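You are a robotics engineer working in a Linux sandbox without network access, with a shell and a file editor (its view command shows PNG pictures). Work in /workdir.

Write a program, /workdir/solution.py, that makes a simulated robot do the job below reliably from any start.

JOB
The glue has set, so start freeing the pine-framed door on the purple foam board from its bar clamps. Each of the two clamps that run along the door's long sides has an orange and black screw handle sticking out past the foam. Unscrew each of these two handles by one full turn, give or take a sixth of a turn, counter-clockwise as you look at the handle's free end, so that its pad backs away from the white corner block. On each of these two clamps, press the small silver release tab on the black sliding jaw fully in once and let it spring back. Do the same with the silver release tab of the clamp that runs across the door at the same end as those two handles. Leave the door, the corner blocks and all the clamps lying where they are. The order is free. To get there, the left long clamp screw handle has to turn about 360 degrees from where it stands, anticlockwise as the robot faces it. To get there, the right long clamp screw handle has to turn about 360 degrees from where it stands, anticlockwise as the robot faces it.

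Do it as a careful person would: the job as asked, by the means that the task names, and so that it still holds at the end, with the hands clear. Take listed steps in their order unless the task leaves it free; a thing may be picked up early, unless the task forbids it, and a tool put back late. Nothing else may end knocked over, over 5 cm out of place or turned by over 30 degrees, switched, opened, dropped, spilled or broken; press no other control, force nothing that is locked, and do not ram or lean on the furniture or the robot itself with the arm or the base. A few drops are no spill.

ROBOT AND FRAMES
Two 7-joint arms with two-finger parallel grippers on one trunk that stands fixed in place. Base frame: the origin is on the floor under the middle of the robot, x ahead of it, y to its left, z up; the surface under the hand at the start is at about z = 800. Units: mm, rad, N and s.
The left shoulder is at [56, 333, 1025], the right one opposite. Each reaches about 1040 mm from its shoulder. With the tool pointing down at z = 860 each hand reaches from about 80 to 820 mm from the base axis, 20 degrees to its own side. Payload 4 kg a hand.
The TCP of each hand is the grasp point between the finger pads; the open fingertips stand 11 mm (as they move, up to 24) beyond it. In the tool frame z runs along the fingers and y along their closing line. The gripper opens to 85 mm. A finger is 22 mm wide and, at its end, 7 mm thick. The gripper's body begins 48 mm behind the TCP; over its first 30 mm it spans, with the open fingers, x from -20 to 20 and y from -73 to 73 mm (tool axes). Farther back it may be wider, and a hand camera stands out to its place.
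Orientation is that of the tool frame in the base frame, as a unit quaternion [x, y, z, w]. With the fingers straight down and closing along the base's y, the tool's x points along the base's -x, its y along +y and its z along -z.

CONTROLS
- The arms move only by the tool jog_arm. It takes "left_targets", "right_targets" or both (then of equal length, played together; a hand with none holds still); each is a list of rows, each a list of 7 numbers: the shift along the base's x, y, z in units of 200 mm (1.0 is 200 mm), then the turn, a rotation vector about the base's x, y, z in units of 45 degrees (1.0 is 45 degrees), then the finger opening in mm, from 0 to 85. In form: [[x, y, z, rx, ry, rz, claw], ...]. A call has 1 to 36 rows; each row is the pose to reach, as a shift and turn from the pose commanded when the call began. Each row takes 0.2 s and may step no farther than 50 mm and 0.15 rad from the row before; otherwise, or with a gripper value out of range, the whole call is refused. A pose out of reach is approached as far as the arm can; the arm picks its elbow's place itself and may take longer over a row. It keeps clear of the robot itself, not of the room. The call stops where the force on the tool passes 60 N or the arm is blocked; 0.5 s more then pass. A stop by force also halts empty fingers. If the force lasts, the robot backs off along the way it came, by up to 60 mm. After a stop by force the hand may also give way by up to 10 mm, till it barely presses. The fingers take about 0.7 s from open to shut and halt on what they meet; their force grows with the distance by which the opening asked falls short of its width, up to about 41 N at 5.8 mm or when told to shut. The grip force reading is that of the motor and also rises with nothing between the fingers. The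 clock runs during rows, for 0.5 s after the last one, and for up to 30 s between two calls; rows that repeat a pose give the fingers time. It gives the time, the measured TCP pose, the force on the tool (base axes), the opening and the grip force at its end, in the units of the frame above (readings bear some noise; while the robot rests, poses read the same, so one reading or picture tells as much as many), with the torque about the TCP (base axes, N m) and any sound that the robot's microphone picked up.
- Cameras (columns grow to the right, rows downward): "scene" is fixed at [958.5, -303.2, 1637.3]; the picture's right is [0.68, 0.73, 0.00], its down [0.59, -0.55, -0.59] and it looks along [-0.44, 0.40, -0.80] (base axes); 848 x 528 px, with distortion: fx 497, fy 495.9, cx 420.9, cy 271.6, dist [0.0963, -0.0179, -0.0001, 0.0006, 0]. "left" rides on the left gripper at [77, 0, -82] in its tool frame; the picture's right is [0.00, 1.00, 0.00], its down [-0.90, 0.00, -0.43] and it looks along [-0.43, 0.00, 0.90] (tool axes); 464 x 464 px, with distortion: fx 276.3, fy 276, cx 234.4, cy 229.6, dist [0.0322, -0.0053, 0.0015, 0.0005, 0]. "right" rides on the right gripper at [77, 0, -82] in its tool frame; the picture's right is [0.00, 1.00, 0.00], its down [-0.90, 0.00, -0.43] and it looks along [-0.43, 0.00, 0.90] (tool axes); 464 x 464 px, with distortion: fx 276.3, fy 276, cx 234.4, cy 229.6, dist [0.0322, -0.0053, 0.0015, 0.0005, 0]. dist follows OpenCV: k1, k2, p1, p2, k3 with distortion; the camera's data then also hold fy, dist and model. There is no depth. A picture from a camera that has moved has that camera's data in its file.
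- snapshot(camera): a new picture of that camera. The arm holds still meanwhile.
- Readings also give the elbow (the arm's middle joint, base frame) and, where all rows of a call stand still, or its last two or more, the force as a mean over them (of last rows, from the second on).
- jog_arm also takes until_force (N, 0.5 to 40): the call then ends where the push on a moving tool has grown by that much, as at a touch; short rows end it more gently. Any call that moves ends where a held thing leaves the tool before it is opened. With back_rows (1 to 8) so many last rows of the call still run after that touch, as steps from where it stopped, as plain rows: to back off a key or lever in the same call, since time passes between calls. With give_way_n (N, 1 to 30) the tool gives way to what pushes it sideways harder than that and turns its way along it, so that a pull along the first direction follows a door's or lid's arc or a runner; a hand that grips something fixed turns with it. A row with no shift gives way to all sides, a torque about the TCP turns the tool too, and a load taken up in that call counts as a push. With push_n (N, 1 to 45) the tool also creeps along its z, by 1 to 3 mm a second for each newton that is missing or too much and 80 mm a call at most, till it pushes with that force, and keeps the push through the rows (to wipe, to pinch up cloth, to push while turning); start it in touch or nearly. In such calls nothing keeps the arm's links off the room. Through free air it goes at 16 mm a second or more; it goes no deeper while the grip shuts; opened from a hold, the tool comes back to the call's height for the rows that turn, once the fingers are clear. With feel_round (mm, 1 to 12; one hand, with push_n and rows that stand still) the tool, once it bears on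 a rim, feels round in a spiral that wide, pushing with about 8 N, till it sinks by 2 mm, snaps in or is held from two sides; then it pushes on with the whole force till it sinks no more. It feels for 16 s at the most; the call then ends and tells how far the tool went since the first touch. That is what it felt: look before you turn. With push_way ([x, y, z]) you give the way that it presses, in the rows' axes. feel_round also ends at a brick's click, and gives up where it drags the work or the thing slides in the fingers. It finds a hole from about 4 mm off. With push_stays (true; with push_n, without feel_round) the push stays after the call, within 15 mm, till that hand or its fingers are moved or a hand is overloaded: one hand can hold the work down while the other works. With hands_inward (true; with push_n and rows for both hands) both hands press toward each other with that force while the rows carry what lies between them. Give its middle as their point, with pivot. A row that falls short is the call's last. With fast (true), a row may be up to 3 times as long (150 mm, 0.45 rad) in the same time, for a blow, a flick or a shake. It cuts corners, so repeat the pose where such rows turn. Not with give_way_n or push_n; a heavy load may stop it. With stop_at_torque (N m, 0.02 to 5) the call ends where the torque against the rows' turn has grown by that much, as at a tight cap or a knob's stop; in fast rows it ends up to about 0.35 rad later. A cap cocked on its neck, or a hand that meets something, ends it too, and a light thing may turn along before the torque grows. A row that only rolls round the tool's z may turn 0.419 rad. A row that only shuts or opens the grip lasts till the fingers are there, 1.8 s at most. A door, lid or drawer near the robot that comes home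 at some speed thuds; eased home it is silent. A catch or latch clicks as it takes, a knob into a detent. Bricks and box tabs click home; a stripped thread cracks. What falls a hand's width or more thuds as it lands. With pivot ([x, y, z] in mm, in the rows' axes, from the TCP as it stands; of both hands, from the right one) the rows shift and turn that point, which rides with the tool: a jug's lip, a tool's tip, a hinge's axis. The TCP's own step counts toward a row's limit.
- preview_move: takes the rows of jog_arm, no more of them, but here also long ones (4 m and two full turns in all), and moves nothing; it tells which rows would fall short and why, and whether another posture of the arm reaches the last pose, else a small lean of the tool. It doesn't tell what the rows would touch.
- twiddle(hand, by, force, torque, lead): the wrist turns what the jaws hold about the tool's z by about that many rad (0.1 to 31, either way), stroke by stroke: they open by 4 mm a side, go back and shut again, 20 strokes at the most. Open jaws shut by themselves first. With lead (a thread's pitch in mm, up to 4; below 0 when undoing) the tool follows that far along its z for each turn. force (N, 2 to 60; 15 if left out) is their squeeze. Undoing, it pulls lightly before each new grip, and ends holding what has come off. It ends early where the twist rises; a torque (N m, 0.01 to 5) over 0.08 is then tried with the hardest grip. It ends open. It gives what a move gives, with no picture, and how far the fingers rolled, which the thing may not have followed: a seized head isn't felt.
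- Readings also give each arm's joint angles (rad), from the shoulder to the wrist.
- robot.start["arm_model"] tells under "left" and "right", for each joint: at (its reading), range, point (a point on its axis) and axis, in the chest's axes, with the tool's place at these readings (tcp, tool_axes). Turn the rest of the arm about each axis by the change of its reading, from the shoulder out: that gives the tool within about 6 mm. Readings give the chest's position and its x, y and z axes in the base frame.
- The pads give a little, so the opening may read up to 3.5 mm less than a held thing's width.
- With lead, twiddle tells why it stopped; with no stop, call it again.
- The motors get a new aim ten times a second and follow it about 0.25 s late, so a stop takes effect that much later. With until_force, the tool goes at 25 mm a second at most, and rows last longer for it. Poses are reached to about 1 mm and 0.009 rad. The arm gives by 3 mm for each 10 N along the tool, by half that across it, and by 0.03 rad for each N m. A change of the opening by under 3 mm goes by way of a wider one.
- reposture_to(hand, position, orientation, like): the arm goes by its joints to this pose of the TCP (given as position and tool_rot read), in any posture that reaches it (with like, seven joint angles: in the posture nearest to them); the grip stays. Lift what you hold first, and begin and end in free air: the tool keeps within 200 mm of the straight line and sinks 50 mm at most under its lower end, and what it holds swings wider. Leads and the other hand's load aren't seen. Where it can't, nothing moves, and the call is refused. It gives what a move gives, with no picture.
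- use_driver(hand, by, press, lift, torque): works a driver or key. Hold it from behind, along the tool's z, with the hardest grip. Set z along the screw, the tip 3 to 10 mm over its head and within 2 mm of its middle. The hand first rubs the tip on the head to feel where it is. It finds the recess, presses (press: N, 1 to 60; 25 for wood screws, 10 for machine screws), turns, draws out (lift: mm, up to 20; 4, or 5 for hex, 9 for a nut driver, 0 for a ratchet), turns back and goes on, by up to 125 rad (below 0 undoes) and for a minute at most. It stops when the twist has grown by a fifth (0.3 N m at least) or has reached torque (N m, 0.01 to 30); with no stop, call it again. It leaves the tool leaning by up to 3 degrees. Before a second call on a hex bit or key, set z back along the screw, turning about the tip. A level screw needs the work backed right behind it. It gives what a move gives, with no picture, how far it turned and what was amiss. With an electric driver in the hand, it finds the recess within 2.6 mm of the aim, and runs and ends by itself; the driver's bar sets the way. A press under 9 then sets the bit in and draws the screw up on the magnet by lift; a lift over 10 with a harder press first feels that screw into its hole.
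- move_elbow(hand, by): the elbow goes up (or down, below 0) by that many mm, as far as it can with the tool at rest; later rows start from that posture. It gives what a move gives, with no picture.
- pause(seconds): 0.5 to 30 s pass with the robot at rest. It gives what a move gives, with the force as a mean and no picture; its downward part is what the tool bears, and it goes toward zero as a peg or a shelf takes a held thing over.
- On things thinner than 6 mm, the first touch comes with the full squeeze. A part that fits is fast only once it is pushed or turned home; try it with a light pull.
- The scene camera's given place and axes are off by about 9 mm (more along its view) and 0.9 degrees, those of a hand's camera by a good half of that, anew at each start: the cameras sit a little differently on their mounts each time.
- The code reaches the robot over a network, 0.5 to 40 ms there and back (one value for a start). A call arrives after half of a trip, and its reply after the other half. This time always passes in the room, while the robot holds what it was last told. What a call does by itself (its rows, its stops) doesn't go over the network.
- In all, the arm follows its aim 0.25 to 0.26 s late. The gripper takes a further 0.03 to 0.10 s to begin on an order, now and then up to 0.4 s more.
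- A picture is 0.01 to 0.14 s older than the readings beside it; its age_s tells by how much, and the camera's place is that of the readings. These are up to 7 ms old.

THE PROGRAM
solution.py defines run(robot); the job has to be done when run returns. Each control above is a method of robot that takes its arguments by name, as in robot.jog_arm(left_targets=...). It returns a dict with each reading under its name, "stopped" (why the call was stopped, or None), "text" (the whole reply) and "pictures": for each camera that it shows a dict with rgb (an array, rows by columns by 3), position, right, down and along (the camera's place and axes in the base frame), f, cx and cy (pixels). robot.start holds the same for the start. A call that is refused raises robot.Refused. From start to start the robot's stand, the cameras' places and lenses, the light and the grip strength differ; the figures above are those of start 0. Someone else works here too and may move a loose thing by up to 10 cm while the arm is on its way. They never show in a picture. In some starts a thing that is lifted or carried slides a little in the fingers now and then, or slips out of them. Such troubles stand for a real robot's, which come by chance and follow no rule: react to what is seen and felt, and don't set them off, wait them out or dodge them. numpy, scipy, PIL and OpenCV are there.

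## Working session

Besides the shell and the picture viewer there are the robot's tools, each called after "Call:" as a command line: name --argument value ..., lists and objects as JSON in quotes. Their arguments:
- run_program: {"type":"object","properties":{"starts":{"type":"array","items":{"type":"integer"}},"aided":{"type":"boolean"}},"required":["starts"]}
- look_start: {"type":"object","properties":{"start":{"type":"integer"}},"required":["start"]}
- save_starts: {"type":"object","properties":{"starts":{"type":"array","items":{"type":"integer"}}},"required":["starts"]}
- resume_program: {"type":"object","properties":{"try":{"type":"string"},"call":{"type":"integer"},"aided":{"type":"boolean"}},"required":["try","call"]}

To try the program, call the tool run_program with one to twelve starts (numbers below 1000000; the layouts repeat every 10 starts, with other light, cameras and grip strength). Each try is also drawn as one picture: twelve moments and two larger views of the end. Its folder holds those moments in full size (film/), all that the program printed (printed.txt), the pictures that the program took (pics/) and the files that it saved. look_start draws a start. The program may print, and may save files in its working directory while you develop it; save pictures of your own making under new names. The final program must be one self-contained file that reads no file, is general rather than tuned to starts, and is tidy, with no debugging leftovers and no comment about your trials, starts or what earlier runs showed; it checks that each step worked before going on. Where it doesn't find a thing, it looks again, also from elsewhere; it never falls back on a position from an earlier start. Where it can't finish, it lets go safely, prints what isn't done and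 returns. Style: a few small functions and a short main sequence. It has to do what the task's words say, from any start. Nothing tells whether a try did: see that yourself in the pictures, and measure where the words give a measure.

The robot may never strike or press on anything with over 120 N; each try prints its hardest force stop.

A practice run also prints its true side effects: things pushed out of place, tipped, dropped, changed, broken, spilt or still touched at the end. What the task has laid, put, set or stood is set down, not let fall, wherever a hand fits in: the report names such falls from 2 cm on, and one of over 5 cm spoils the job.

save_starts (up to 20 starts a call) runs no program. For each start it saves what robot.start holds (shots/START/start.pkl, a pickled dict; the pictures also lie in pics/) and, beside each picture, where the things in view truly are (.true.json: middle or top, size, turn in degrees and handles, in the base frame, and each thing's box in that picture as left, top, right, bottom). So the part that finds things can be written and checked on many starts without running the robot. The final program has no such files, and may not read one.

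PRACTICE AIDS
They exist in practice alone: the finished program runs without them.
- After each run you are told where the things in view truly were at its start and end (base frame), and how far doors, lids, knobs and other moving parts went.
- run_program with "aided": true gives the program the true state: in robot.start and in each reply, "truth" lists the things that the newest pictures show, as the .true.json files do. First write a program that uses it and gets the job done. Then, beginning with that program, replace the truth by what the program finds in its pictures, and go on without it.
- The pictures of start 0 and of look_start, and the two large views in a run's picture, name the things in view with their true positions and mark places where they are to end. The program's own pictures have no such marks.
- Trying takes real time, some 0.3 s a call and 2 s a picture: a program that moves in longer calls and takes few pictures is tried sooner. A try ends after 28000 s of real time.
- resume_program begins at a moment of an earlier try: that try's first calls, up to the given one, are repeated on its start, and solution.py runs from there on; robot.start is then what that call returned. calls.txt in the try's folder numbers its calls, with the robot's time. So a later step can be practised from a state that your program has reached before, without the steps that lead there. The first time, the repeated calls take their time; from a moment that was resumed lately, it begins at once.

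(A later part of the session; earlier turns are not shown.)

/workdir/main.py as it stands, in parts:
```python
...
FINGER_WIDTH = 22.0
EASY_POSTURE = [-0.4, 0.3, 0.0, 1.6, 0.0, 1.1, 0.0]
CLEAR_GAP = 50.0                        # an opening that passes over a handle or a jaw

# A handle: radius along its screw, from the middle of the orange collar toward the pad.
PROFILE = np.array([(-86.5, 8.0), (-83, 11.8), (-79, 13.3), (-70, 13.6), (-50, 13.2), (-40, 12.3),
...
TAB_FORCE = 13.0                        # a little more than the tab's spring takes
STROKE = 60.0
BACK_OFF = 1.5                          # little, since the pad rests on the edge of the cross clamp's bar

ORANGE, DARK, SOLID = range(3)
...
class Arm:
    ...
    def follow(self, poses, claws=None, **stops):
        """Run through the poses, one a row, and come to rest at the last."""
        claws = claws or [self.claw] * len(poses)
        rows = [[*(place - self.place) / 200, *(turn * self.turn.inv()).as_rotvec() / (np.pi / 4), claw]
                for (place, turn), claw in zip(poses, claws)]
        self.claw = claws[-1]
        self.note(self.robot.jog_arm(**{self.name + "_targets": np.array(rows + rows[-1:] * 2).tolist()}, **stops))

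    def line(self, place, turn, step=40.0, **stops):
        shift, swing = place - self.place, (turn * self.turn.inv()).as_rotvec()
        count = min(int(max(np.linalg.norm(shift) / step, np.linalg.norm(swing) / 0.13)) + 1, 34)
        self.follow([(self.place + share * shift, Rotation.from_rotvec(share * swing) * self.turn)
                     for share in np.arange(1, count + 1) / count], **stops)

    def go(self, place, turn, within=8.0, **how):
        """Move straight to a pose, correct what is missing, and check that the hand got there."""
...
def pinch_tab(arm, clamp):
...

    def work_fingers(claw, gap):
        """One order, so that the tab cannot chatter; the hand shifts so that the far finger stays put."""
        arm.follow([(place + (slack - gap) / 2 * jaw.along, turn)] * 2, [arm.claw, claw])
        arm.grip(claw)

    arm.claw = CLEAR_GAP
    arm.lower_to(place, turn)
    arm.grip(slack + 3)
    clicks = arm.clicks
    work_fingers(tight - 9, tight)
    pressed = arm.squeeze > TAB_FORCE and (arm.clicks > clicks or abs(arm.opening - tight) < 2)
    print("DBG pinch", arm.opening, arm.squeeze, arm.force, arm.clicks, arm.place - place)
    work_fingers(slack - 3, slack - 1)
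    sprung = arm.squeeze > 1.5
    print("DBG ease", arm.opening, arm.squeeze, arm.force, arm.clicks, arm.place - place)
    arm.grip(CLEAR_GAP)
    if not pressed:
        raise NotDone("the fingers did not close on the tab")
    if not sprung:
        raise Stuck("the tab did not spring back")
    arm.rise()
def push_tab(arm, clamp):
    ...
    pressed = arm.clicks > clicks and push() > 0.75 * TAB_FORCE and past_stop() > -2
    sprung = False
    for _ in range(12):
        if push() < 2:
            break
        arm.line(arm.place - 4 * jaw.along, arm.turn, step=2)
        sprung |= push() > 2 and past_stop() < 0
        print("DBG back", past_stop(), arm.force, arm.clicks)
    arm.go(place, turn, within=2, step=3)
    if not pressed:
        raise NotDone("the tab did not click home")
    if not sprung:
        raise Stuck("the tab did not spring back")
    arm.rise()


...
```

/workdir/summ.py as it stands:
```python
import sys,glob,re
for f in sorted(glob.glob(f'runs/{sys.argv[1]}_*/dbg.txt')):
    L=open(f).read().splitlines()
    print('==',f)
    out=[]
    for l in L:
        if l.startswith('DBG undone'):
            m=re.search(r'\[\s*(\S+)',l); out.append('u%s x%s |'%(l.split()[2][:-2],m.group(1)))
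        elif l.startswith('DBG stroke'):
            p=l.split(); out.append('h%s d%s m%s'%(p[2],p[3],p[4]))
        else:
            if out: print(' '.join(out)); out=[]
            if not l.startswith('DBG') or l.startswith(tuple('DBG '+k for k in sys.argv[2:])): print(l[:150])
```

Call:
run_program --starts '[0,1]' --aided true

```text
start 0: the program ran to its end; ended at 378 s after 220 calls; force stops 0; side effects: none; picture: runs/014_start0/film.png
truly, at the start (base frame, mm): left long clamp screw handle middle [651.0, 232.0, 852.0], turned to 0.0 degrees (shut -3888.0, open 216.0); right long clamp screw handle middle [656.0, -77.0, 852.0], turned to -0.0 degrees (shut -3024.0, open 1080.0); left long clamp clutch tab middle [689.0, 267.0, 853.0], turned to -0.0 degrees (shut 0.0, open 9.0); right long clamp clutch tab middle [700.0, -127.0, 853.0], turned to -0.0 degrees (shut 0.0, open 9.0); near cross clamp clutch tab middle [795.0, -193.0, 837.0], turned to -0.0 degrees (shut 0.0, open 9.0); steel nail middle [565.0, 660.0, 846.0], slid to 0.0 (shut -12.0, open 20.0); right long clamp sliding jaw middle [715.0, -142.0, 853.0], slid to 871.4 (shut 68.0, open 1000.0); pine scrap middle [590.0, -280.0, 809.0], turned -20.0 degrees; pine block with nails middle [565.0, 720.0, 819.0], turned -90.0 degrees; copper nail middle [565.0, 790.0, 846.0], slid to 0.0 (shut -12.0, open 20.0); right long clamp swivel pad middle [762.0, -85.0, 852.0], slid to -0.0 (shut -21.0, open 8.0); near cross clamp sliding jaw middle [779.0, -178.0, 837.0], slid to 458.2 (shut 68.0, open 1000.0); near cross clamp middle [799.0, -225.0, 837.0], turned -90.0 degrees; battery pack middle [525.0, -406.0, 826.0], turned -90.0 degrees; corner block middle [834.0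, -72.0, 838.0], turned 0.0 degrees; cordless driver middle [618.0, -410.0, 826.0], turned -90.0 degrees
truly, at the end (base frame, mm): left long clamp screw handle middle [650.0, 233.0, 852.0], turned to -356.9 degrees (shut -3888.0, open 216.0); right long clamp screw handle middle [652.0, -79.0, 852.0], turned to -354.2 degrees (shut -3024.0, open 1080.0); left long clamp clutch tab middle [690.0, 268.0, 853.0], turned to -0.0 degrees (shut 0.0, open 9.0); right long clamp clutch tab middle [699.0, -129.0, 853.0], turned to -0.0 degrees (shut 0.0, open 9.0); near cross clamp clutch tab middle [795.0, -192.0, 837.0], turned to -0.0 degrees (shut 0.0, open 9.0); battery pack middle [525.0, -406.0, 826.0], turned -90.0 degrees; brass screw middle [555.0, -590.0, 850.0], turned to 0.0 degrees (shut -1800.0, open 2520.0); driver trigger middle [624.0, -422.0, 826.0], slid to -0.0 (shut 0.0, open 8.0); pine block with screws middle [555.0, -650.0, 819.0], turned -90.0 degrees; cordless driver middle [618.0, -410.0, 826.0], turned -90.0 degrees; steel screw middle [555.0, -710.0, 850.0], turned to 0.0 degrees (shut -1800.0, open 2520.0); pine scrap middle [590.0, -280.0, 809.0], turned -20.0 degrees; pine block with nails middle [565.0, 720.0, 819.0], turned -90.0 degrees; driver direction switch middle [692.0, -387.0, 826.0], slid to 0.0 (shut 0.0, open 14.0); left long clamp sliding jaw middle [705.0, 284.0, 853.0], slid to 876.3 (shut 68.0, open 1000.0); jig fence middle [743.0, 524.0, 813.0], slid to 0.0 (shut 0.0, open 20.0)
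truly, parts that move: left long clamp screw handle turns from -3888 (shut) to 216 (open) degrees: 0 at the start, -356.9 to 0 on the way, -356.9 at the end; right long clamp screw handle turns from -3024 (shut) to 1080 (open) degrees: -0 at the start, -354.2 to -0 on the way, -354.2 at the end; left long clamp clutch tab turns from 0 (shut) to 9 (open) degrees: -0 at the start, -0 to 9 on the way, -0 at the end; right long clamp clutch tab turns from 0 (shut) to 9 (open) degrees: -0 at the start, -0 to 9 on the way, -0 at the end; near cross clamp clutch tab turns from 0 (shut) to 9 (open) degrees: -0 at the start, -0 to 9 on the way, -0 at the end; steel nail slides from -12 (shut) to 20 (open) mm: 0 at the start, 0 to 0 on the way, 0 at the end; right long clamp sliding jaw slides from 68 (shut) to 1000 (open) mm: 871.4 at the start, 871.4 to 873.8 on the way, 872.6 at the end; copper nail slides from -12 (shut) to 20 (open) mm: 0 at the start, 0 to 0 on the way, 0 at the end

start 1: the program ran to its end; ended at 422 s after 246 calls; force stops 0; side effects: none; picture: runs/014_start1/film.png
truly, at the start (base frame, mm): left long clamp screw handle middle [701.0, 182.0, 852.0], turned to 0.0 degrees (shut -3888.0, open 216.0); right long clamp screw handle middle [706.0, -127.0, 852.0], turned to -0.0 degrees (shut -3024.0, open 1080.0); left long clamp clutch tab middle [739.0, 217.0, 853.0], turned to -0.0 degrees (shut 0.0, open 9.0); right long clamp clutch tab middle [750.0, -177.0, 853.0], turned to -0.0 degrees (shut 0.0, open 9.0); near cross clamp clutch tab middle [845.0, -243.0, 837.0], turned to -0.0 degrees (shut 0.0, open 9.0); steel nail middle [615.0, 610.0, 846.0], slid to 0.0 (shut -12.0, open 20.0); copper nail middle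 [615.0, 740.0, 846.0], slid to 0.0 (shut -12.0, open 20.0); pine block with nails middle [615.0, 670.0, 819.0], turned -90.0 degrees; pine scrap middle [610.0, 900.0, 809.0], turned -120.0 degrees; sander switch middle [755.0, 709.0, 857.0], slid to 0.0 (shut 0.0, open 16.0); pine scrap middle [640.0, -330.0, 809.0], turned -20.0 degrees; right long clamp sliding jaw middle [765.0, -191.0, 853.0], slid to 871.4 (shut 68.0, open 1000.0); cordless palm sander middle [790.0, 717.0, 855.0], turned -90.0 degrees; battery pack middle [790.0, 783.0, 866.0], turned -90.0 degrees; sander pad middle [790.0, 700.0, 808.0], turned to 0.0 degrees (shut 0.0, open 360.0); battery pack middle [575.0, -456.0, 826.0], turned -90.0 degrees
truly, at the end (base frame, mm): left long clamp screw handle middle [698.0, 182.0, 852.0], turned to -358.2 degrees (shut -3888.0, open 216.0); right long clamp screw handle middle [703.0, -124.0, 852.0], turned to -352.6 degrees (shut -3024.0, open 1080.0); left long clamp clutch tab middle [739.0, 217.0, 853.0], turned to -0.0 degrees (shut 0.0, open 9.0); right long clamp clutch tab middle [750.0, -175.0, 853.0], turned to -0.0 degrees (shut 0.0, open 9.0); near cross clamp clutch tab middle [845.0, -241.0, 837.0], turned to -0.0 degrees (shut 0.0, open 9.0); battery pack middle [575.0, -456.0, 826.0], turned -90.0 degrees; brass screw middle [605.0, -640.0, 850.0], turned to 0.0 degrees (shut -1800.0, open 2520.0); cordless driver middle [668.0, -460.0, 826.0], turned -90.0 degrees; pine block with nails middle [615.0, 670.0, 819.0], turned -90.0 degrees; pine scrap middle [640.0, -330.0, 809.0], turned -20.0 degrees; pine block with screws middle [605.0, -700.0, 819.0], turned -90.0 degrees; driver chuck middle [715.0, -540.0, 826.0], turned to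 0.0 degrees (shut 0.0, open 360.0); driver direction switch middle [743.0, -437.0, 826.0], slid to 0.0 (shut 0.0, open 14.0); jig fence middle [793.0, 474.0, 813.0], slid to 0.0 (shut 0.0, open 20.0)
truly, parts that move: left long clamp screw handle turns from -3888 (shut) to 216 (open) degrees: 0 at the start, -358.2 to 0 on the way, -358.2 at the end; right long clamp screw handle turns from -3024 (shut) to 1080 (open) degrees: -0 at the start, -352.6 to -0 on the way, -352.6 at the end; left long clamp clutch tab turns from 0 (shut) to 9 (open) degrees: -0 at the start, -0 to 9 on the way, -0 at the end; right long clamp clutch tab turns from 0 (shut) to 9 (open) degrees: -0 at the start, -0 to 9 on the way, -0 at the end; near cross clamp clutch tab turns from 0 (shut) to 9 (open) degrees: -0 at the start, -0 to 9 on the way, -0 at the end; steel nail slides from -12 (shut) to 20 (open) mm: 0 at the start, 0 to 0 on the way, 0 at the end; copper nail slides from -12 (shut) to 20 (open) mm: 0 at the start, 0 to 0 on the way, 0 at the end; sander switch slides from 0 (shut) to 16 (open) mm: 0 at the start, 0 to 0 on the way, 0 at the end
```

```bash
cd /workdir && cp main.py solution.py && python3 summ.py 014 pinch ease spotted skipped left right
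```

```text
== runs/014_start0/dbg.txt
DBG spotted [([680.0, -82.0], -10, 0.22), ([678.0, 232.0], 0, 0.19), ([602.0, 235.0], -40, 0.09), ([765.0, 405.0], -10, 0.08)]
DBG left [685.5 229.5 853.9] -3.0 [710.9 291.9 853.9] [1. 0. 0.] 0.46
left hand, pinch tab: the hand met something on its way
DBG left [685.5 229.5 853.7] -3.0 [699.9 291.9 853.7] [1. 0. 0.] 0.46
DBG pinch 29.0 39.8 [ 2.2 -1.4  2.3] 1 [ 4.8 -0.2  0.9]
DBG ease 35.9 5.4 [ 0.4  1.2 -3.9] 1 [ 0.   0.6 -2.1]
u0 x0. |
DBG pinch shift -0.972461556633102
h-0.2 d-0.7 m0.2 u55 x0. |
left hand, unscrew: injected
DBG left [685.  229.5 853.9] -4.0 [699.6 291.9 853.9] [1. 0. 0.] 0.47
u88 x-0.5 |
DBG pinch shift -0.5336602620019748
h-0.8 d-0.3 m0.6 u158 x0. | h-0.3 d0.7 m-0.4 u214 x-0.5 | h-0.1 d0.3 m-0.6 u268 x-1.5 | h0.8 d-0.5 m0.8 u338 x-0.5 | h-1.7 d0.6 m-0.2 u359 x-1. |
DBG right [690.5 -80.  853.7] -4.0 [ 710.8 -152.7  853.7] [1. 0. 0.] 0.43
DBG pinch 29.8 40.2 [ 2.3 -0.4  2. ] 1 [ 4.3 -0.7  2.1]
DBG ease 36.0 4.4 [-0.5  0.3  0.4] 1 [-0.5  1.2 -2. ]
u0 x0. |
DBG pinch shift -1.9951281005196484
h0.5 d-1.0 m-0.6 u56 x-0.5 | h0.3 d-1.0 m0.4 u129 x0. |
right hand, unscrew: injected
DBG right [688.5 -82.  854. ] -4.0 [ 709.8 -154.7  854. ] [1. 0. 0.] 0.44
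u127 x0. |
DBG pinch shift 0.0
h0.3 d0.2 m-0.6 u183 x-0.5 | h0.4 d0.1 m-0.6 u237 x-1. | h-0.5 d-0.3 m-0.1 u308 x-1. | h0.7 d0.1 m-0.1 u355 x-2. |
DBG spotted []
DBG spotted [([834.0, -208.0], 86, 0.27)]
DBG right [ 835.6 -209.3  835.1] 90.0 [ 768.6 -181.8  835.1] [0. 1. 0.] 0.25
Both handles are undone and all three tabs pressed.
== runs/014_start1/dbg.txt
DBG skipped [([740.0, 182.0], 0, 0.19)]
DBG skipped [([735.0, -130.0], 0, 0.21)]
DBG skipped [([740.0, 182.0], 0, 0.24)]
DBG skipped [([735.0, -130.0], 0, 0.19)]
DBG skipped [([738.0, 185.0], 0, 0.21)]
DBG skipped [([735.0, -128.0], 0, 0.19)]
DBG spotted [([738.0, 185.0], 0, 0.16)]
DBG spotted [([738.0, 185.0], 0, 0.16), ([738.0, -130.0], 0, 0.12), ([660.0, -125.0], 30, 0.07)]
DBG left [735.5 180.  853.4] -3.0 [738.4 241.9 853.4] [1. 0. 0.] 0.47
left hand, pinch tab: the hand met something on its way
DBG left [735.5 179.5 853.4] -3.0 [749.4 241.9 853.4] [1. 0. 0.] 0.46
DBG pinch 30.1 33.3 [ 1.7 -1.8  3. ] 1 [ 4.  -0.4  2. ]
DBG ease 37.1 4.5 [-1.2 -1.9  0.4] 1 [ 0.1  0.7 -1.2]
u0 x0. |
DBG pinch shift -1.5502802583748045
h0.3 d-1.0 m0.5 u57 x0.5 |
left hand, unscrew: injected
DBG left [734.  179.  853.6] -3.0 [748.4 241.4 853.6] [1. 0. 0.] 0.46
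u89 x0.5 |
DBG pinch shift 0.4993147673772869
h-0.5 d0.7 m-0.9 u157 x-0.5 | h0.6 d0.2 m0.3 u211 x-1. | h-1.0 d-0.1 m0.6 u267 x0. | h0.0 d1.0 m0.1 u332 x-0.5 | h-0.3 d0.7 m-0.1 u360 x-0.5 |
DBG right [ 740.5 -130.   852.9] -4.0 [ 761.3 -202.7  852.9] [1. 0. 0.] 0.47
DBG pinch 30.7 29.6 [1.1 1.7 3.2] 1 [ 4.8 -0.   0.5]
DBG ease 37.5 6.6 [0.9 0.6 1.4] 1 [ 0.1 -0.2 -1. ]
u0 x0. |
DBG pinch shift -1.9951281005196484
h-0.3 d-1.0 m-0.4 u58 x-0.5 | h0.8 d-1.0 m-0.3 u130 x-0.5 |
right hand, unscrew: injected
DBG right [ 738.5 -128.   853.7] -4.0 [ 759.8 -200.7  853.7] [1. 0. 0.] 0.47
u130 x-0.5 |
DBG pinch shift -0.4987820251299121
h-1.0 d-0.2 m-0.0 u184 x-0.5 | h0.0 d0.1 m1.0 u240 x1. | h-0.1 d1.5 m-1.0 u311 x0. | h0.1 d1.1 m-0.7 u356 x-0.5 |
DBG spotted []
DBG spotted [([884.0, -259.0], 86, 0.24)]
DBG right [ 885.6 -258.3  837.5] 88.0 [ 818.9 -231.5  837.5] [0. 1. 0.] 0.29
Both handles are undone and all three tabs pressed.
```

```bash
cd /workdir && python3 - <<'EOF'
import glob,re
for f in sorted(glob.glob('runs/00[67]_*/printed.txt')+glob.glob('runs/0*/dbg.txt')):
    L=open(f).read().splitlines()
    P=[l for l in L if l.startswith('DBG push')]; B=[l for l in L if l.startswith('DBG back')]; E=[l for l in L if l.startswith('DBG ease')]
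    if not P: continue
    cl=lambda l:int(re.search(r'\] (\d+)',l).group(1))
    fy=lambda l:-float(re.search(r'\[(.*?)\]',l).group(1).split()[1])
    print(f.split('/')[1],'clicks',cl(B[-1])-cl(E[-1]),'steps',len(P),len(B),' '.join('%.1f/%.0f'%(float(l.split()[2]),fy(l)) for l in P[-5:]),'| back',' '.join('%.1f/%.0f'%(float(l.split()[2]),fy(l)) for l in B[-4:]))
EOF
```

```text
006_start2 clicks 1 steps 8 6 0.3/10 1.4/10 1.6/12 1.8/13 2.1/15 | back -1.1/6 -4.3/4 -5.9/3 -6.7/-0
007_start0 clicks 1 steps 7 6 -1.2/7 0.6/9 1.8/9 2.1/10 2.1/14 | back -2.5/7 -4.9/6 -5.5/3 -8.6/0
007_start1 clicks 1 steps 8 6 0.2/8 1.6/9 2.1/8 2.3/11 2.5/13 | back -1.6/6 -4.1/5 -5.5/2 -6.3/-0
007_start2 clicks 1 steps 7 6 -0.6/8 0.8/9 1.4/10 1.6/13 1.8/13 | back -2.9/6 -4.7/7 -5.9/3 -8.2/-0
008_start23 clicks 1 steps 7 6 -0.1/8 0.7/8 1.5/10 1.7/12 2.0/13 | back -2.9/7 -4.6/5 -5.9/2 -8.1/-0
008_start24 clicks 1 steps 8 6 0.7/9 1.5/11 1.7/10 1.9/13 2.3/13 | back -1.3/8 -3.3/7 -5.6/4 -6.5/-0
008_start25 clicks 1 steps 7 6 -1.1/8 0.8/11 1.0/12 1.2/12 1.4/14 | back -2.5/7 -4.2/5 -6.5/4 -7.8/-0
008_start36 clicks 1 steps 7 6 -0.7/9 0.2/10 0.7/10 1.0/12 1.3/14 | back -2.6/7 -5.1/5 -6.6/3 -7.4/0
008_start47 clicks 1 steps 8 6 0.4/9 1.1/10 1.4/12 1.9/12 2.2/14 | back -1.5/8 -4.0/6 -5.8/3 -5.9/2
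008_start58 clicks 1 steps 8 6 0.1/9 1.5/10 1.7/11 1.9/12 2.1/14 | back -1.3/7 -3.7/5 -5.9/4 -6.0/1
010_start47 clicks 1 steps 7 6 -0.1/9 1.0/9 1.4/10 1.7/11 2.1/14 | back -2.5/6 -4.9/5 -5.7/3 -5.8/-1
010_start60 clicks 1 steps 7 6 -0.9/9 1.1/9 1.5/9 1.7/12 2.0/14 | back -2.0/8 -4.6/5 -5.8/2 -7.8/0
010_start71 clicks 1 steps 9 7 1.8/10 2.1/12 2.3/12 2.7/13 3.1/14 | back -2.2/7 -4.7/5 -5.0/2 -8.1/0
010_start82 clicks 1 steps 8 6 0.4/9 1.4/9 1.7/11 1.9/13 2.3/14 | back -1.4/7 -3.2/6 -5.5/3 -6.6/-0
014_start0 clicks 1 steps 8 6 0.9/9 1.9/10 2.0/11 2.2/12 2.5/15 | back -0.6/8 -3.0/6 -5.3/4 -6.9/0
014_start1 clicks 1 steps 8 6 1.0/9 1.6/10 1.8/12 2.0/13 2.4/14 | back -1.2/7 -3.7/6 -5.1/4 -6.2/-1
```

```bash
cd /workdir && python3 - <<'EOF'
s=open('main.py').read()
def rep(a,b):
    global s
    assert s.count(a)==1,(a,s.count(a))
    s=s.replace(a,b)
rep('''    def work_fingers(claw, gap):
        """One order, so that the tab cannot chatter; the hand shifts so that the far finger stays put."""
        arm.follow([(place + (slack - gap) / 2 * jaw.along, turn)] * 2, [arm.claw, claw])
''','''    def work_fingers(claw):
        """One order, so that the tab cannot chatter; the hand shifts so that the far finger stays put."""
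        shift = (slack - max(claw, tight)) / 2
        arm.follow([(place + shift * jaw.along, turn)] * 2, [arm.claw, claw])
''')
rep('work_fingers(tight - 9, tight)','work_fingers(tight - 9)')
rep('work_fingers(slack - 3, slack - 1)','work_fingers(slack - 3)')
rep('    arm.go(place, turn, within=2, step=3)\n','    arm.line(place, turn, step=3)\n')
rep('''EASY_POSTURE = [-0.4, 0.3, 0.0, 1.6, 0.0, 1.1, 0.0]
CLEAR_GAP = 50.0                        # an opening that passes over a handle or a jaw
''','''CLEAR_GAP = 50.0                        # an opening that passes over a handle or a jaw
EASY_POSTURE = [-0.4, 0.3, 0.0, 1.6, 0.0, 1.1, 0.0]
''')
rep('''STROKE = 60.0
BACK_OFF = 1.5                          # little, since the pad rests on the edge of the cross clamp's bar
''','''STROKE = 60.0                           # how far the handle is turned in one grip
BACK_OFF = 1.5                          # the pad's way back; it must stay on the cross clamp's bar
''')
open('main.py','w').write(s)
EOF
grep -v "DBG" main.py > solution.py && python3 -c "import solution" && python3 -m pyflakes solution.py 2>&1 | head; awk 'length>118' solution.py; wc -l solution.py; sed -n 1,66p solution.py; echo ...; sed -n '/^# -* finding/,$p' solution.py
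```

```text
python3.13: No module named pyflakes
637 solution.py
"""Start freeing a glued door from its bar clamps.

Each long clamp's release tab is pinched against its jaw and its screw is undone by one
turn; the tab of the cross clamp at the same end is pushed in. Units: mm, N and degrees.
"""
import itertools
from collections import namedtuple
from contextlib import suppress
from dataclasses import dataclass
from functools import partial

import cv2
import numpy as np
from scipy.optimize import least_squares
from scipy.spatial.transform import Rotation

AHEAD, LEFT, UP = np.eye(3)
BENCH_Z = 800.0                         # rough heights, for a first look only
CLAMP_Z = BENCH_Z + 50.0
CAMERA_AT = np.array([77.0, 0.0, -82.0])
CAMERA_TURN = Rotation.from_matrix(np.array([[0, 1, 0], [-0.903, 0, -0.43], [-0.43, 0, 0.903]]).T)
SHUT_TIP, OPEN_TIP = 24.5, 22.5         # fingertips beyond the TCP: shut, and at CLEAR_GAP
FINGER_WIDTH = 22.0
CLEAR_GAP = 50.0                        # an opening that passes over a handle or a jaw
EASY_POSTURE = [-0.4, 0.3, 0.0, 1.6, 0.0, 1.1, 0.0]

# A handle: radius along its screw, from the middle of the orange collar toward the pad.
PROFILE = np.array([(-86.5, 8.0), (-83, 11.8), (-79, 13.3), (-70, 13.6), (-50, 13.2), (-40, 12.3),
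                    (-30, 10.0), (-20, 8.7), (-10, 10.3), (-9.9, 11.6), (9.9, 11.6)])
GRIP_AT, STRIPE_HALF_ANGLE = -62.0, 32.0
# A sliding jaw from the middle of its body: along the bar toward the pad, then toward the screw.
JAW_EDGE = np.array([(-0.5, 55), (-7, 16.5), (-15, 16.5), (-19.2, 13.5), (-19.2, -16.5), (-20, -33),
                     (-16.5, -33), (-14, -21)])
TAB_EDGE = np.array([(-12.8, 19), (-17, 33.7), (-12.2, 35), (-10, 27)])
JAW_FROM_COLLAR = (20.0, 66.0)
TAB_REACH, TAB_OUT, TAB_IN, JAW_BACK = 33.5, -17.5, -9.8, 20.2
TAB_TOP, JAW_TOP = 8.0, 10.0            # above the screw's axis
TAB_FORCE = 13.0                        # a little more than the tab's spring takes
STROKE = 60.0                           # how far the handle is turned in one grip
BACK_OFF = 1.5                          # the pad's way back; it must stay on the cross clamp's bar

ORANGE, DARK, SOLID = range(3)
# The least matches that count as found: of a handle from afar, from close by, to the millimetre; of a jaw.
FAR_SCORE, NEAR_SCORE, FIT_SCORE, JAW_SCORE = 0.07, 0.13, 0.02, 0.12

Handle = namedtuple("Handle", "collar yaw score")
Jaw = namedtuple("Jaw", "middle along inward score")


class NotDone(Exception):
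    """A step did not work; it may after a new look."""


class Stuck(NotDone):
    """A part does not move as it should, and must not be tried again."""


@dataclass
class Clamp:
    """What is known of a clamp, and how far its screw has been undone."""
    handle: Handle
    jaw: Jaw = None
    stripe: float = None
    undone: float = 0.0


...
# ---------------------------------------------------------------- finding

def best_pair(handles):
    """The two best-matching handles that lie side by side, the left one first; or None."""
    def side_by_side(left, right):
        axis, gap = heading((left.yaw + right.yaw) / 2), left.collar - right.collar
        return abs(left.yaw - right.yaw) <= 25 and abs(gap @ axis) < 100 and 150 < gap @ np.cross(UP, axis) < 700

    pairs = [pair for pair in itertools.permutations(handles, 2) if side_by_side(*pair)]
    return max(pairs, key=lambda pair: pair[0].score * pair[1].score, default=None)


def overviews(robot, arms):
    """Views of the bench: the scene camera's first, then the hand cameras' from several places."""
    yield View(robot.snapshot(camera="scene")["pictures"]["scene"])
    for (ahead, aside), arm in itertools.product([(650, 150), (650, 380), (830, 150), (480, 150)], arms):
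        view = arm.look(np.array([ahead, arm.side * aside, CLAMP_Z]), 330)
        arm.park()
        yield view


def spot_again(arm, near):
    """Look for a handle where it was last seen, then from higher up."""
    for distance in (260, 340):
        view = arm.look(near.collar, distance)
        handles = spot_handles(view, near.collar, distance / 2, near.yaw + np.arange(-30, 31, 10))
        if handles:
            return view, handles[0]
    raise NotDone("the handle is not where it was seen")


def confirmed(arms, pair):
    """Those of two roughly placed handles that the hands find from close by."""
    handles = []
    for arm, rough in zip(arms, pair):
        with suppress(NotDone):
            handles.append(spot_again(arm, rough)[1])
        arm.park()
    return handles


def find_long_handles(robot, arms):
    """The rough places of the two handles whose free ends point at the robot, the left one first."""
    handles = []
    for view in overviews(robot, arms):
        handles += spot_handles(view, np.array([700.0, 0.0, CLAMP_Z]), 600, np.arange(-40, 41, 10), FAR_SCORE)
        if pair := best_pair(handles):
            handles = confirmed(arms, pair)
        if pair := best_pair(handles):
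            return pair
    raise NotDone("the handles of the long clamps are nowhere in view")


def find_cross_handle(arms, clamps):
    """The rough place of the crosswise handle at one of the near corners, with the arm on that side."""
    for (distance, slant), (arm, clamp) in itertools.product([(260, 0), (330, 20)], zip(arms, clamps)):
        axis = heading(clamp.handle.yaw)
        corner = clamp.handle.collar + 130 * (axis + arm.side * np.cross(UP, axis))
        view = arm.look(corner, distance, -slant * LEFT)
        handles = spot_handles(view, corner, 130, clamp.handle.yaw - arm.side * 90 + np.arange(-30, 31, 10))
        if handles:
            return arm, handles[0]
        arm.park()
    raise NotDone("the handle of the cross clamp is nowhere in view")


def measure(arm, clamp):
    """Fix a clamp's handle and jaw from close by; the first time, calibrate the arm's camera too."""
    view, handle = spot_again(arm, clamp.handle)
    axis = heading(handle.yaw)
    views = [view] + [arm.look(handle.collar, 230, slant * axis) for slant in (28, -28)]
    if arm.mount is None:
        spun = [arm.look(handle.collar - 70 * axis, 240, -15 * LEFT, spin) for spin in (70, -70)]
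        arm.mount = fit_mount(views + spun)
    height = axis_height(views, handle)
    if abs(height - CLAMP_Z) > 40:
        raise NotDone("the views of the handle do not agree")
    handle = fit_handle(view, handle._replace(collar=np.append(handle.collar[:2], height)))
    jaw = fit_jaw(view, handle)
    view = arm.look(jaw.middle - 15 * jaw.along + 20 * jaw.inward, 185)
    clamp.handle, clamp.jaw = handle, fit_jaw(view, handle)


# ---------------------------------------------------------------- the steps

def pinch_tab(arm, clamp):
    """Squeeze the tab against the jaw's own arm, so that the jaw does not slide on its bar."""
    jaw = clamp.jaw
    between = jaw.middle + TAB_REACH * jaw.inward + (TAB_OUT + JAW_BACK) / 2 * jaw.along

    def pose(pitch):
        down = pitched(pitch, jaw.along)
        return between + (7 - OPEN_TIP) * down, frame(down, jaw.along)

    place, turn = pose(arm.least_pitch(lambda pitch: [pose(pitch)], 0))
    slack, tight = JAW_BACK - TAB_OUT, JAW_BACK - TAB_IN

    def work_fingers(claw):
        """One order, so that the tab cannot chatter; the hand shifts so that the far finger stays put."""
        shift = (slack - max(claw, tight)) / 2
        arm.follow([(place + shift * jaw.along, turn)] * 2, [arm.claw, claw])
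        arm.grip(claw)

    arm.claw = CLEAR_GAP
    arm.lower_to(place, turn)
    arm.grip(slack + 3)
    clicks = arm.clicks
    work_fingers(tight - 9)
    pressed = arm.squeeze > TAB_FORCE and (arm.clicks > clicks or abs(arm.opening - tight) < 2)
    work_fingers(slack - 3)
    sprung = arm.squeeze > 1.5
    arm.grip(CLEAR_GAP)
    if not pressed:
        raise NotDone("the fingers did not close on the tab")
    if not sprung:
        raise Stuck("the tab did not spring back")
    arm.rise()


def push_tab(arm, clamp):
    """Push the tab in with the side of the shut fingers, where no finger fits behind the jaw."""
    jaw = clamp.jaw
    beside = jaw.middle + TAB_REACH * jaw.inward + (TAB_OUT - 5 - FINGER_WIDTH / 2) * jaw.along + TAB_TOP * UP

    def pose(pitch):
        down = pitched(pitch, jaw.inward)
        return beside + (12 - SHUT_TIP) * down, frame(down, jaw.inward)

    place, turn = pose(arm.least_pitch(lambda pitch: [pose(pitch)], 0))

    def past_stop():
        return (arm.place - place) @ jaw.along - (5 + TAB_IN - TAB_OUT)

    def push():
        return -arm.force @ jaw.along

    arm.claw = 0.0
    arm.lower_to(place, turn)
    clicks = arm.clicks
    for _ in range(16):
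        if push() > TAB_FORCE or past_stop() > 7:
            break
        arm.line(arm.place + np.clip(-past_stop(), 2, 14) * jaw.along, arm.turn, step=1.5, until_force=TAB_FORCE)
    pressed = arm.clicks > clicks and push() > 0.75 * TAB_FORCE and past_stop() > -2
    sprung = False
    for _ in range(12):
        if push() < 2:
            break
        arm.line(arm.place - 4 * jaw.along, arm.turn, step=2)
        sprung |= push() > 2 and past_stop() < 0
    arm.line(place, turn, step=3)
    if not pressed:
        raise NotDone("the tab did not click home")
    if not sprung:
        raise Stuck("the tab did not spring back")
    arm.rise()


def swing(arm, pose, start, end, shifts=(0.0, 0.0)):
    """Carry the hand round the screw's axis from one lean to another, and along it from one shift to another."""
    path = np.linspace((start, shifts[0]), (end, shifts[1]), int(abs(end - start) / 7) + 2)[1:]
    arm.follow([pose(lean, shift) for lean, shift in path], until_force=25)
    if arm.stopped:
        raise NotDone("the hand met something while it swung")


def stroke(arm, pose, axis, start, end, draw):
    """Take the handle at one lean, turn it to another while drawing it back, let go and come upright."""
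    swing(arm, pose, 0, start)
    arm.grip(0.0)
    if abs(arm.opening - 2 * np.interp(GRIP_AT, *PROFILE.T)) > 5:
        raise NotDone("the fingers did not close on the handle")
    held = (arm.place - pose(start)[0]) @ axis
    swing(arm, pose, start, end, (held, held - draw))
    arm.grip(CLEAR_GAP)
    swing(arm, pose, end, 0)


def track_turn(arm, clamp, stroke_made):
    """Add to the clamp's count how far its stripes have come round, and return the collar's place."""
    view = arm.snapshot()
    handle = fit_handle(view, clamp.handle)
    stripe = stripe_angle(view, handle)
    if clamp.stripe is not None:
        clamp.undone += (stripe - clamp.stripe - stroke_made / 2 + 90) % 180 - 90 + stroke_made / 2
    clamp.stripe = stripe
    return handle.collar


def unscrew(arm, clamp):
    """Undo the screw by one turn, in strokes that lean away from the clamp's bar.

    The jaw slides easily, so the hand guides the screw backward as it turns.
    """
    measured = clamp.handle.collar
    clamp.handle = fit_handle(arm.look(clamp.handle.collar - 25 * clamp.jaw.along, 200), clamp.handle)
    axis = heading(clamp.handle.yaw)
    across = np.cross(UP, axis)
    leans = sorted(np.sign(clamp.jaw.inward @ across) * np.array([-10, STROKE - 10]))

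    def pose_at(pitch, lean, shift=0.0):
        turn = turn_about(-axis, lean) * frame(pitched(pitch, axis), -across)
        return clamp.handle.collar + (GRIP_AT + shift) * axis - turn.apply([0, 0, 10]), turn

    pose = partial(pose_at, arm.least_pitch(lambda pitch: [pose_at(pitch, lean) for lean in leans], 18))
    arm.claw = CLEAR_GAP
    arm.lower_to(*pose(0))
    collar = track_turn(arm, clamp, STROKE)
    undone_when_measured, idle = clamp.undone, 0
    while abs(360 - clamp.undone) > 12:
        before, amount = clamp.undone, np.clip(360 - clamp.undone, -STROKE, STROKE)
        start = leans[0] if amount > 0 else leans[1]
        draw = (collar - measured) @ axis + BACK_OFF * (before + amount - undone_when_measured) / 360
        stroke(arm, pose, axis, start, start + amount, np.clip(draw, -1, 1.5))
        collar = track_turn(arm, clamp, amount)
        idle += (clamp.undone - before) / amount < 0.3
        if idle > 3:
            raise Stuck(f"the handle does not follow the hand beyond {clamp.undone:.0f} degrees")
    arm.rise()


def attempt(step, arm, clamp):
    """Do a step; where it fails, let go, measure the clamp anew and try again. Tells whether it worked."""
    for _ in range(3):
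        try:
            if clamp.jaw is None:
                measure(arm, clamp)
            step(arm, clamp)
            return True
        except (NotDone, arm.robot.Refused) as trouble:
            print(f"{arm.name} hand, {step.__name__.replace('_', ' ')}: {trouble}")
            arm.let_go()
            clamp.jaw = None
            if isinstance(trouble, Stuck):
                break
    return False


def run(robot):
    arms = [Arm(robot, "left"), Arm(robot, "right")]
    done = dict.fromkeys(["left tab", "left handle", "right tab", "right handle", "cross tab"], False)
    try:
        for arm in arms:
            arm.park()
        clamps = [Clamp(handle) for handle in find_long_handles(robot, arms)]
        for arm, clamp in zip(arms, clamps):
            done[arm.name + " tab"] = attempt(pinch_tab, arm, clamp)
            done[arm.name + " handle"] = attempt(unscrew, arm, clamp)
            arm.park()
        arm, handle = find_cross_handle(arms[::-1], clamps[::-1])
        done["cross tab"] = attempt(push_tab, arm, Clamp(handle))
        arm.park()
    except (NotDone, robot.Refused) as trouble:
        print("Stopped:", trouble)
        for arm in arms:
            arm.let_go()
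    missing = [part for part in done if not done[part]]
    print("Not done: " + ", ".join(missing) if missing else "Both handles are undone and all three tabs pressed.")
```

Call:
run_program --starts '[1230,2341,3452,4563,5674,6785,7896,8907,9018,10129]'

```text
start 1230: the program ran to its end; ended at 292 s after 169 calls; force stops 0; side effects: none; picture: runs/015_start1230/film.png
truly, at the start (base frame, mm): left long clamp screw handle middle [651.0, 232.0, 852.0], turned to 0.0 degrees (shut -3888.0, open 216.0); right long clamp screw handle middle [656.0, -77.0, 852.0], turned to -0.0 degrees (shut -3024.0, open 1080.0); left long clamp clutch tab middle [689.0, 267.0, 853.0], turned to -0.0 degrees (shut 0.0, open 9.0); right long clamp clutch tab middle [700.0, -127.0, 853.0], turned to -0.0 degrees (shut 0.0, open 9.0); near cross clamp clutch tab middle [795.0, -193.0, 837.0], turned to -0.0 degrees (shut 0.0, open 9.0); pine scrap middle [590.0, -280.0, 809.0], turned -20.0 degrees; battery pack middle [525.0, -406.0, 826.0], turned -90.0 degrees; right long clamp sliding jaw middle [715.0, -142.0, 853.0], slid to 871.4 (shut 68.0, open 1000.0); left long clamp sliding jaw middle [704.0, 284.0, 853.0], slid to 876.5 (shut 68.0, open 1000.0); cordless driver middle [618.0, -410.0, 826.0], turned -90.0 degrees; driver trigger middle [624.0, -422.0, 826.0], slid to -0.0 (shut 0.0, open 8.0); left long clamp swivel pad middle [758.0, 226.0, 852.0], slid to 0.0 (shut -27.0, open 2.0); driver direction switch middle [692.0, -387.0, 826.0], slid to 0.0 (shut 0.0, open 14.0); near cross clamp sliding jaw middle [779.0, -178.0, 837.0], slid to 458.2 (shut 68.0, open 1000.0); right long clamp swivel pad middle [762.0, -85.0, 852.0], slid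 to -0.0 (shut -21.0, open 8.0); near cross clamp middle [799.0, -225.0, 837.0], turned -90.0 degrees
truly, at the end (base frame, mm): left long clamp screw handle middle [649.0, 233.0, 852.0], turned to -354.0 degrees (shut -3888.0, open 216.0); right long clamp screw handle middle [653.0, -76.0, 852.0], turned to -359.2 degrees (shut -3024.0, open 1080.0); left long clamp clutch tab middle [689.0, 268.0, 853.0], turned to -0.0 degrees (shut 0.0, open 9.0); right long clamp clutch tab middle [699.0, -126.0, 853.0], turned to -0.0 degrees (shut 0.0, open 9.0); near cross clamp clutch tab middle [795.0, -191.0, 837.0], turned to -0.0 degrees (shut 0.0, open 9.0); battery pack middle [525.0, -406.0, 826.0], turned -90.0 degrees; brass screw middle [555.0, -590.0, 850.0], turned to 0.0 degrees (shut -1800.0, open 2520.0); driver trigger middle [624.0, -422.0, 826.0], slid to -0.0 (shut 0.0, open 8.0); cordless driver middle [618.0, -410.0, 826.0], turned -90.0 degrees; pine block with screws middle [555.0, -650.0, 819.0], turned -90.0 degrees; driver chuck middle [665.0, -491.0, 826.0], turned to 0.0 degrees (shut 0.0, open 360.0); pine scrap middle [590.0, -280.0, 809.0], turned -20.0 degrees; pine block with nails middle [565.0, 720.0, 819.0], turned -90.0 degrees; driver direction switch middle [692.0, -387.0, 826.0], slid to 0.0 (shut 0.0, open 14.0); left long clamp sliding jaw middle [704.0, 285.0, 853.0], slid to 876.2 (shut 68.0, open 1000.0); jig fence middle [743.0, 524.0, 813.0], slid to 0.0 (shut 0.0, open 20.0)
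truly, parts that move: left long clamp screw handle turns from -3888 (shut) to 216 (open) degrees: 0 at the start, -354 to 0 on the way, -354 at the end; right long clamp screw handle turns from -3024 (shut) to 1080 (open) degrees: -0 at the start, -359.2 to 0.3 on the way, -359.2 at the end; left long clamp clutch tab turns from 0 (shut) to 9 (open) degrees: -0 at the start, -0 to 9 on the way, -0 at the end; right long clamp clutch tab turns from 0 (shut) to 9 (open) degrees: -0 at the start, -0 to 9 on the way, -0 at the end; near cross clamp clutch tab turns from 0 (shut) to 9 (open) degrees: -0 at the start, -0 to 9 on the way, -0 at the end; right long clamp sliding jaw slides from 68 (shut) to 1000 (open) mm: 871.4 at the start, 871.4 to 872.9 on the way, 872 at the end; left long clamp sliding jaw slides from 68 (shut) to 1000 (open) mm: 876.5 at the start, 876.2 to 877.5 on the way, 876.2 at the end; driver trigger slides from 0 (shut) to 8 (open) mm: -0 at the start, -0 to -0 on the way, -0 at the end
Both handles are undone and all three tabs pressed.

start 2341: the program ran to its end; ended at 297 s after 171 calls; force stops 0; side effects: none; picture: runs/015_start2341/film.png
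truly, at the start (base frame, mm): left long clamp screw handle middle [701.0, 182.0, 852.0], turned to 0.0 degrees (shut -3888.0, open 216.0); right long clamp screw handle middle [706.0, -127.0, 852.0], turned to -0.0 degrees (shut -3024.0, open 1080.0); left long clamp clutch tab middle [739.0, 217.0, 853.0], turned to -0.0 degrees (shut 0.0, open 9.0); right long clamp clutch tab middle [750.0, -177.0, 853.0], turned to -0.0 degrees (shut 0.0, open 9.0); near cross clamp clutch tab middle [845.0, -243.0, 837.0], turned to -0.0 degrees (shut 0.0, open 9.0); pine scrap middle [640.0, -330.0, 809.0], turned -20.0 degrees; battery pack middle [575.0, -456.0, 826.0], turned -90.0 degrees; right long clamp sliding jaw middle [765.0, -192.0, 853.0], slid to 871.4 (shut 68.0, open 1000.0); cordless driver middle [668.0, -460.0, 826.0], turned -90.0 degrees; driver trigger middle [674.0, -472.0, 826.0], slid to -0.0 (shut 0.0, open 8.0); steel nail middle [615.0, 610.0, 846.0], slid to 0.0 (shut -12.0, open 20.0); driver direction switch middle [742.0, -437.0, 826.0], slid to 0.0 (shut 0.0, open 14.0); right long clamp swivel pad middle [812.0, -135.0, 852.0], slid to -0.0 (shut -21.0, open 8.0); pine block with nails middle [615.0, 670.0, 819.0], turned -90.0 degrees; near cross clamp sliding jaw middle [829.0, -228.0, 837.0], slid to 458.2 (shut 68.0, open 1000.0); copper nail middle [615.0, 740.0, 846.0], slid to 0.0 (shut -12.0, open 20.0)
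truly, at the end (base frame, mm): left long clamp screw handle middle [700.0, 183.0, 852.0], turned to -356.8 degrees (shut -3888.0, open 216.0); right long clamp screw handle middle [702.0, -126.0, 852.0], turned to -359.1 degrees (shut -3024.0, open 1080.0); left long clamp clutch tab middle [740.0, 218.0, 853.0], turned to -0.0 degrees (shut 0.0, open 9.0); right long clamp clutch tab middle [749.0, -176.0, 853.0], turned to -0.0 degrees (shut 0.0, open 9.0); near cross clamp clutch tab middle [845.0, -242.0, 837.0], turned to -0.0 degrees (shut 0.0, open 9.0); battery pack middle [575.0, -456.0, 826.0], turned -90.0 degrees; steel nail middle [615.0, 610.0, 846.0], slid to 0.0 (shut -12.0, open 20.0); brass screw middle [605.0, -640.0, 850.0], turned to 0.0 degrees (shut -1800.0, open 2520.0); driver trigger middle [674.0, -472.0, 826.0], slid to -0.0 (shut 0.0, open 8.0); cordless driver middle [668.0, -460.0, 826.0], turned -90.0 degrees; pine block with nails middle [615.0, 670.0, 819.0], turned -90.0 degrees; pine scrap middle [640.0, -330.0, 809.0], turned -20.0 degrees; pine block with screws middle [605.0, -700.0, 819.0], turned -90.0 degrees; driver chuck middle [715.0, -541.0, 826.0], turned to 0.0 degrees (shut 0.0, open 360.0); copper nail middle [615.0, 740.0, 846.0], slid to 0.0 (shut -12.0, open 20.0); steel screw middle [605.0, -760.0, 850.0], turned to 0.0 degrees (shut -1800.0, open 2520.0)
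truly, parts that move: left long clamp screw handle turns from -3888 (shut) to 216 (open) degrees: 0 at the start, -356.8 to 1.1 on the way, -356.8 at the end; right long clamp screw handle turns from -3024 (shut) to 1080 (open) degrees: -0 at the start, -359.1 to 0.4 on the way, -359.1 at the end; left long clamp clutch tab turns from 0 (shut) to 9 (open) degrees: -0 at the start, -0 to 9 on the way, -0 at the end; right long clamp clutch tab turns from 0 (shut) to 9 (open) degrees: -0 at the start, -0 to 9 on the way, -0 at the end; near cross clamp clutch tab turns from 0 (shut) to 9 (open) degrees: -0 at the start, -0 to 9 on the way, -0 at the end; right long clamp sliding jaw slides from 68 (shut) to 1000 (open) mm: 871.4 at the start, 871.2 to 871.8 on the way, 871.4 at the end; driver trigger slides from 0 (shut) to 8 (open) mm: -0 at the start, -0 to -0 on the way, -0 at the end; steel nail slides from -12 (shut) to 20 (open) mm: 0 at the start, 0 to 0 on the way, 0 at the end
Both handles are undone and all three tabs pressed.

start 3452: the program ran to its end; ended at 300 s after 167 calls; force stops 0; side effects: none; picture: runs/015_start3452/film.png
truly, at the start (base frame, mm): left long clamp screw handle middle [651.0, 182.0, 852.0], turned to 0.0 degrees (shut -3888.0, open 216.0); right long clamp screw handle middle [656.0, -127.0, 852.0], turned to -0.0 degrees (shut -3024.0, open 1080.0); left long clamp clutch tab middle [689.0, 217.0, 853.0], turned to -0.0 degrees (shut 0.0, open 9.0); right long clamp clutch tab middle [700.0, -177.0, 853.0], turned to -0.0 degrees (shut 0.0, open 9.0); near cross clamp clutch tab middle [795.0, -243.0, 837.0], turned to -0.0 degrees (shut 0.0, open 9.0); pine scrap middle [590.0, -330.0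, 809.0], turned -20.0 degrees; right long clamp sliding jaw middle [715.0, -192.0, 853.0], slid to 871.4 (shut 68.0, open 1000.0); battery pack middle [525.0, -456.0, 826.0], turned -90.0 degrees; right long clamp swivel pad middle [762.0, -135.0, 852.0], slid to -0.0 (shut -21.0, open 8.0); cordless driver middle [618.0, -460.0, 826.0], turned -90.0 degrees; near cross clamp sliding jaw middle [779.0, -228.0, 837.0], slid to 458.2 (shut 68.0, open 1000.0); steel nail middle [565.0, 610.0, 846.0], slid to 0.0 (shut -12.0, open 20.0); driver trigger middle [624.0, -472.0, 826.0], slid to -0.0 (shut 0.0, open 8.0); driver direction switch middle [692.0, -437.0, 826.0], slid to 0.0 (shut 0.0, open 14.0); near cross clamp middle [799.0, -275.0, 837.0], turned -90.0 degrees; pine block with nails middle [565.0, 670.0, 819.0], turned -90.0 degrees
truly, at the end (base frame, mm): left long clamp screw handle middle [649.0, 182.0, 852.0], turned to -355.0 degrees (shut -3888.0, open 216.0); right long clamp screw handle middle [653.0, -128.0, 852.0], turned to -359.0 degrees (shut -3024.0, open 1080.0); left long clamp clutch tab middle [689.0, 217.0, 853.0], turned to -0.0 degrees (shut 0.0, open 9.0); right long clamp clutch tab middle [700.0, -178.0, 853.0], turned to -0.0 degrees (shut 0.0, open 9.0); near cross clamp clutch tab middle [795.0, -241.0, 837.0], turned to -0.0 degrees (shut 0.0, open 9.0); battery pack middle [525.0, -456.0, 826.0], turned -90.0 degrees; brass screw middle [555.0, -640.0, 850.0], turned to 0.0 degrees (shut -1800.0, open 2520.0); driver trigger middle [624.0, -472.0, 826.0], slid to -0.0 (shut 0.0, open 8.0); cordless driver middle [618.0, -460.0, 826.0], turned -90.0 degrees; pine scrap middle [590.0, -330.0, 809.0], turned -20.0 degrees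; pine block with nails middle [565.0, 670.0, 819.0], turned -90.0 degrees; driver chuck middle [665.0, -541.0, 826.0], turned to 0.0 degrees (shut 0.0, open 360.0); pine block with screws middle [555.0, -700.0, 819.0], turned -90.0 degrees; driver direction switch middle [692.0, -437.0, 826.0], slid to 0.0 (shut 0.0, open 14.0); jig fence middle [743.0, 474.0, 813.0], slid to 0.0 (shut 0.0, open 20.0); jig right wing cam middle [763.0, 414.0, 833.0], turned to 0.0 degrees (shut 0.0, open 80.0)
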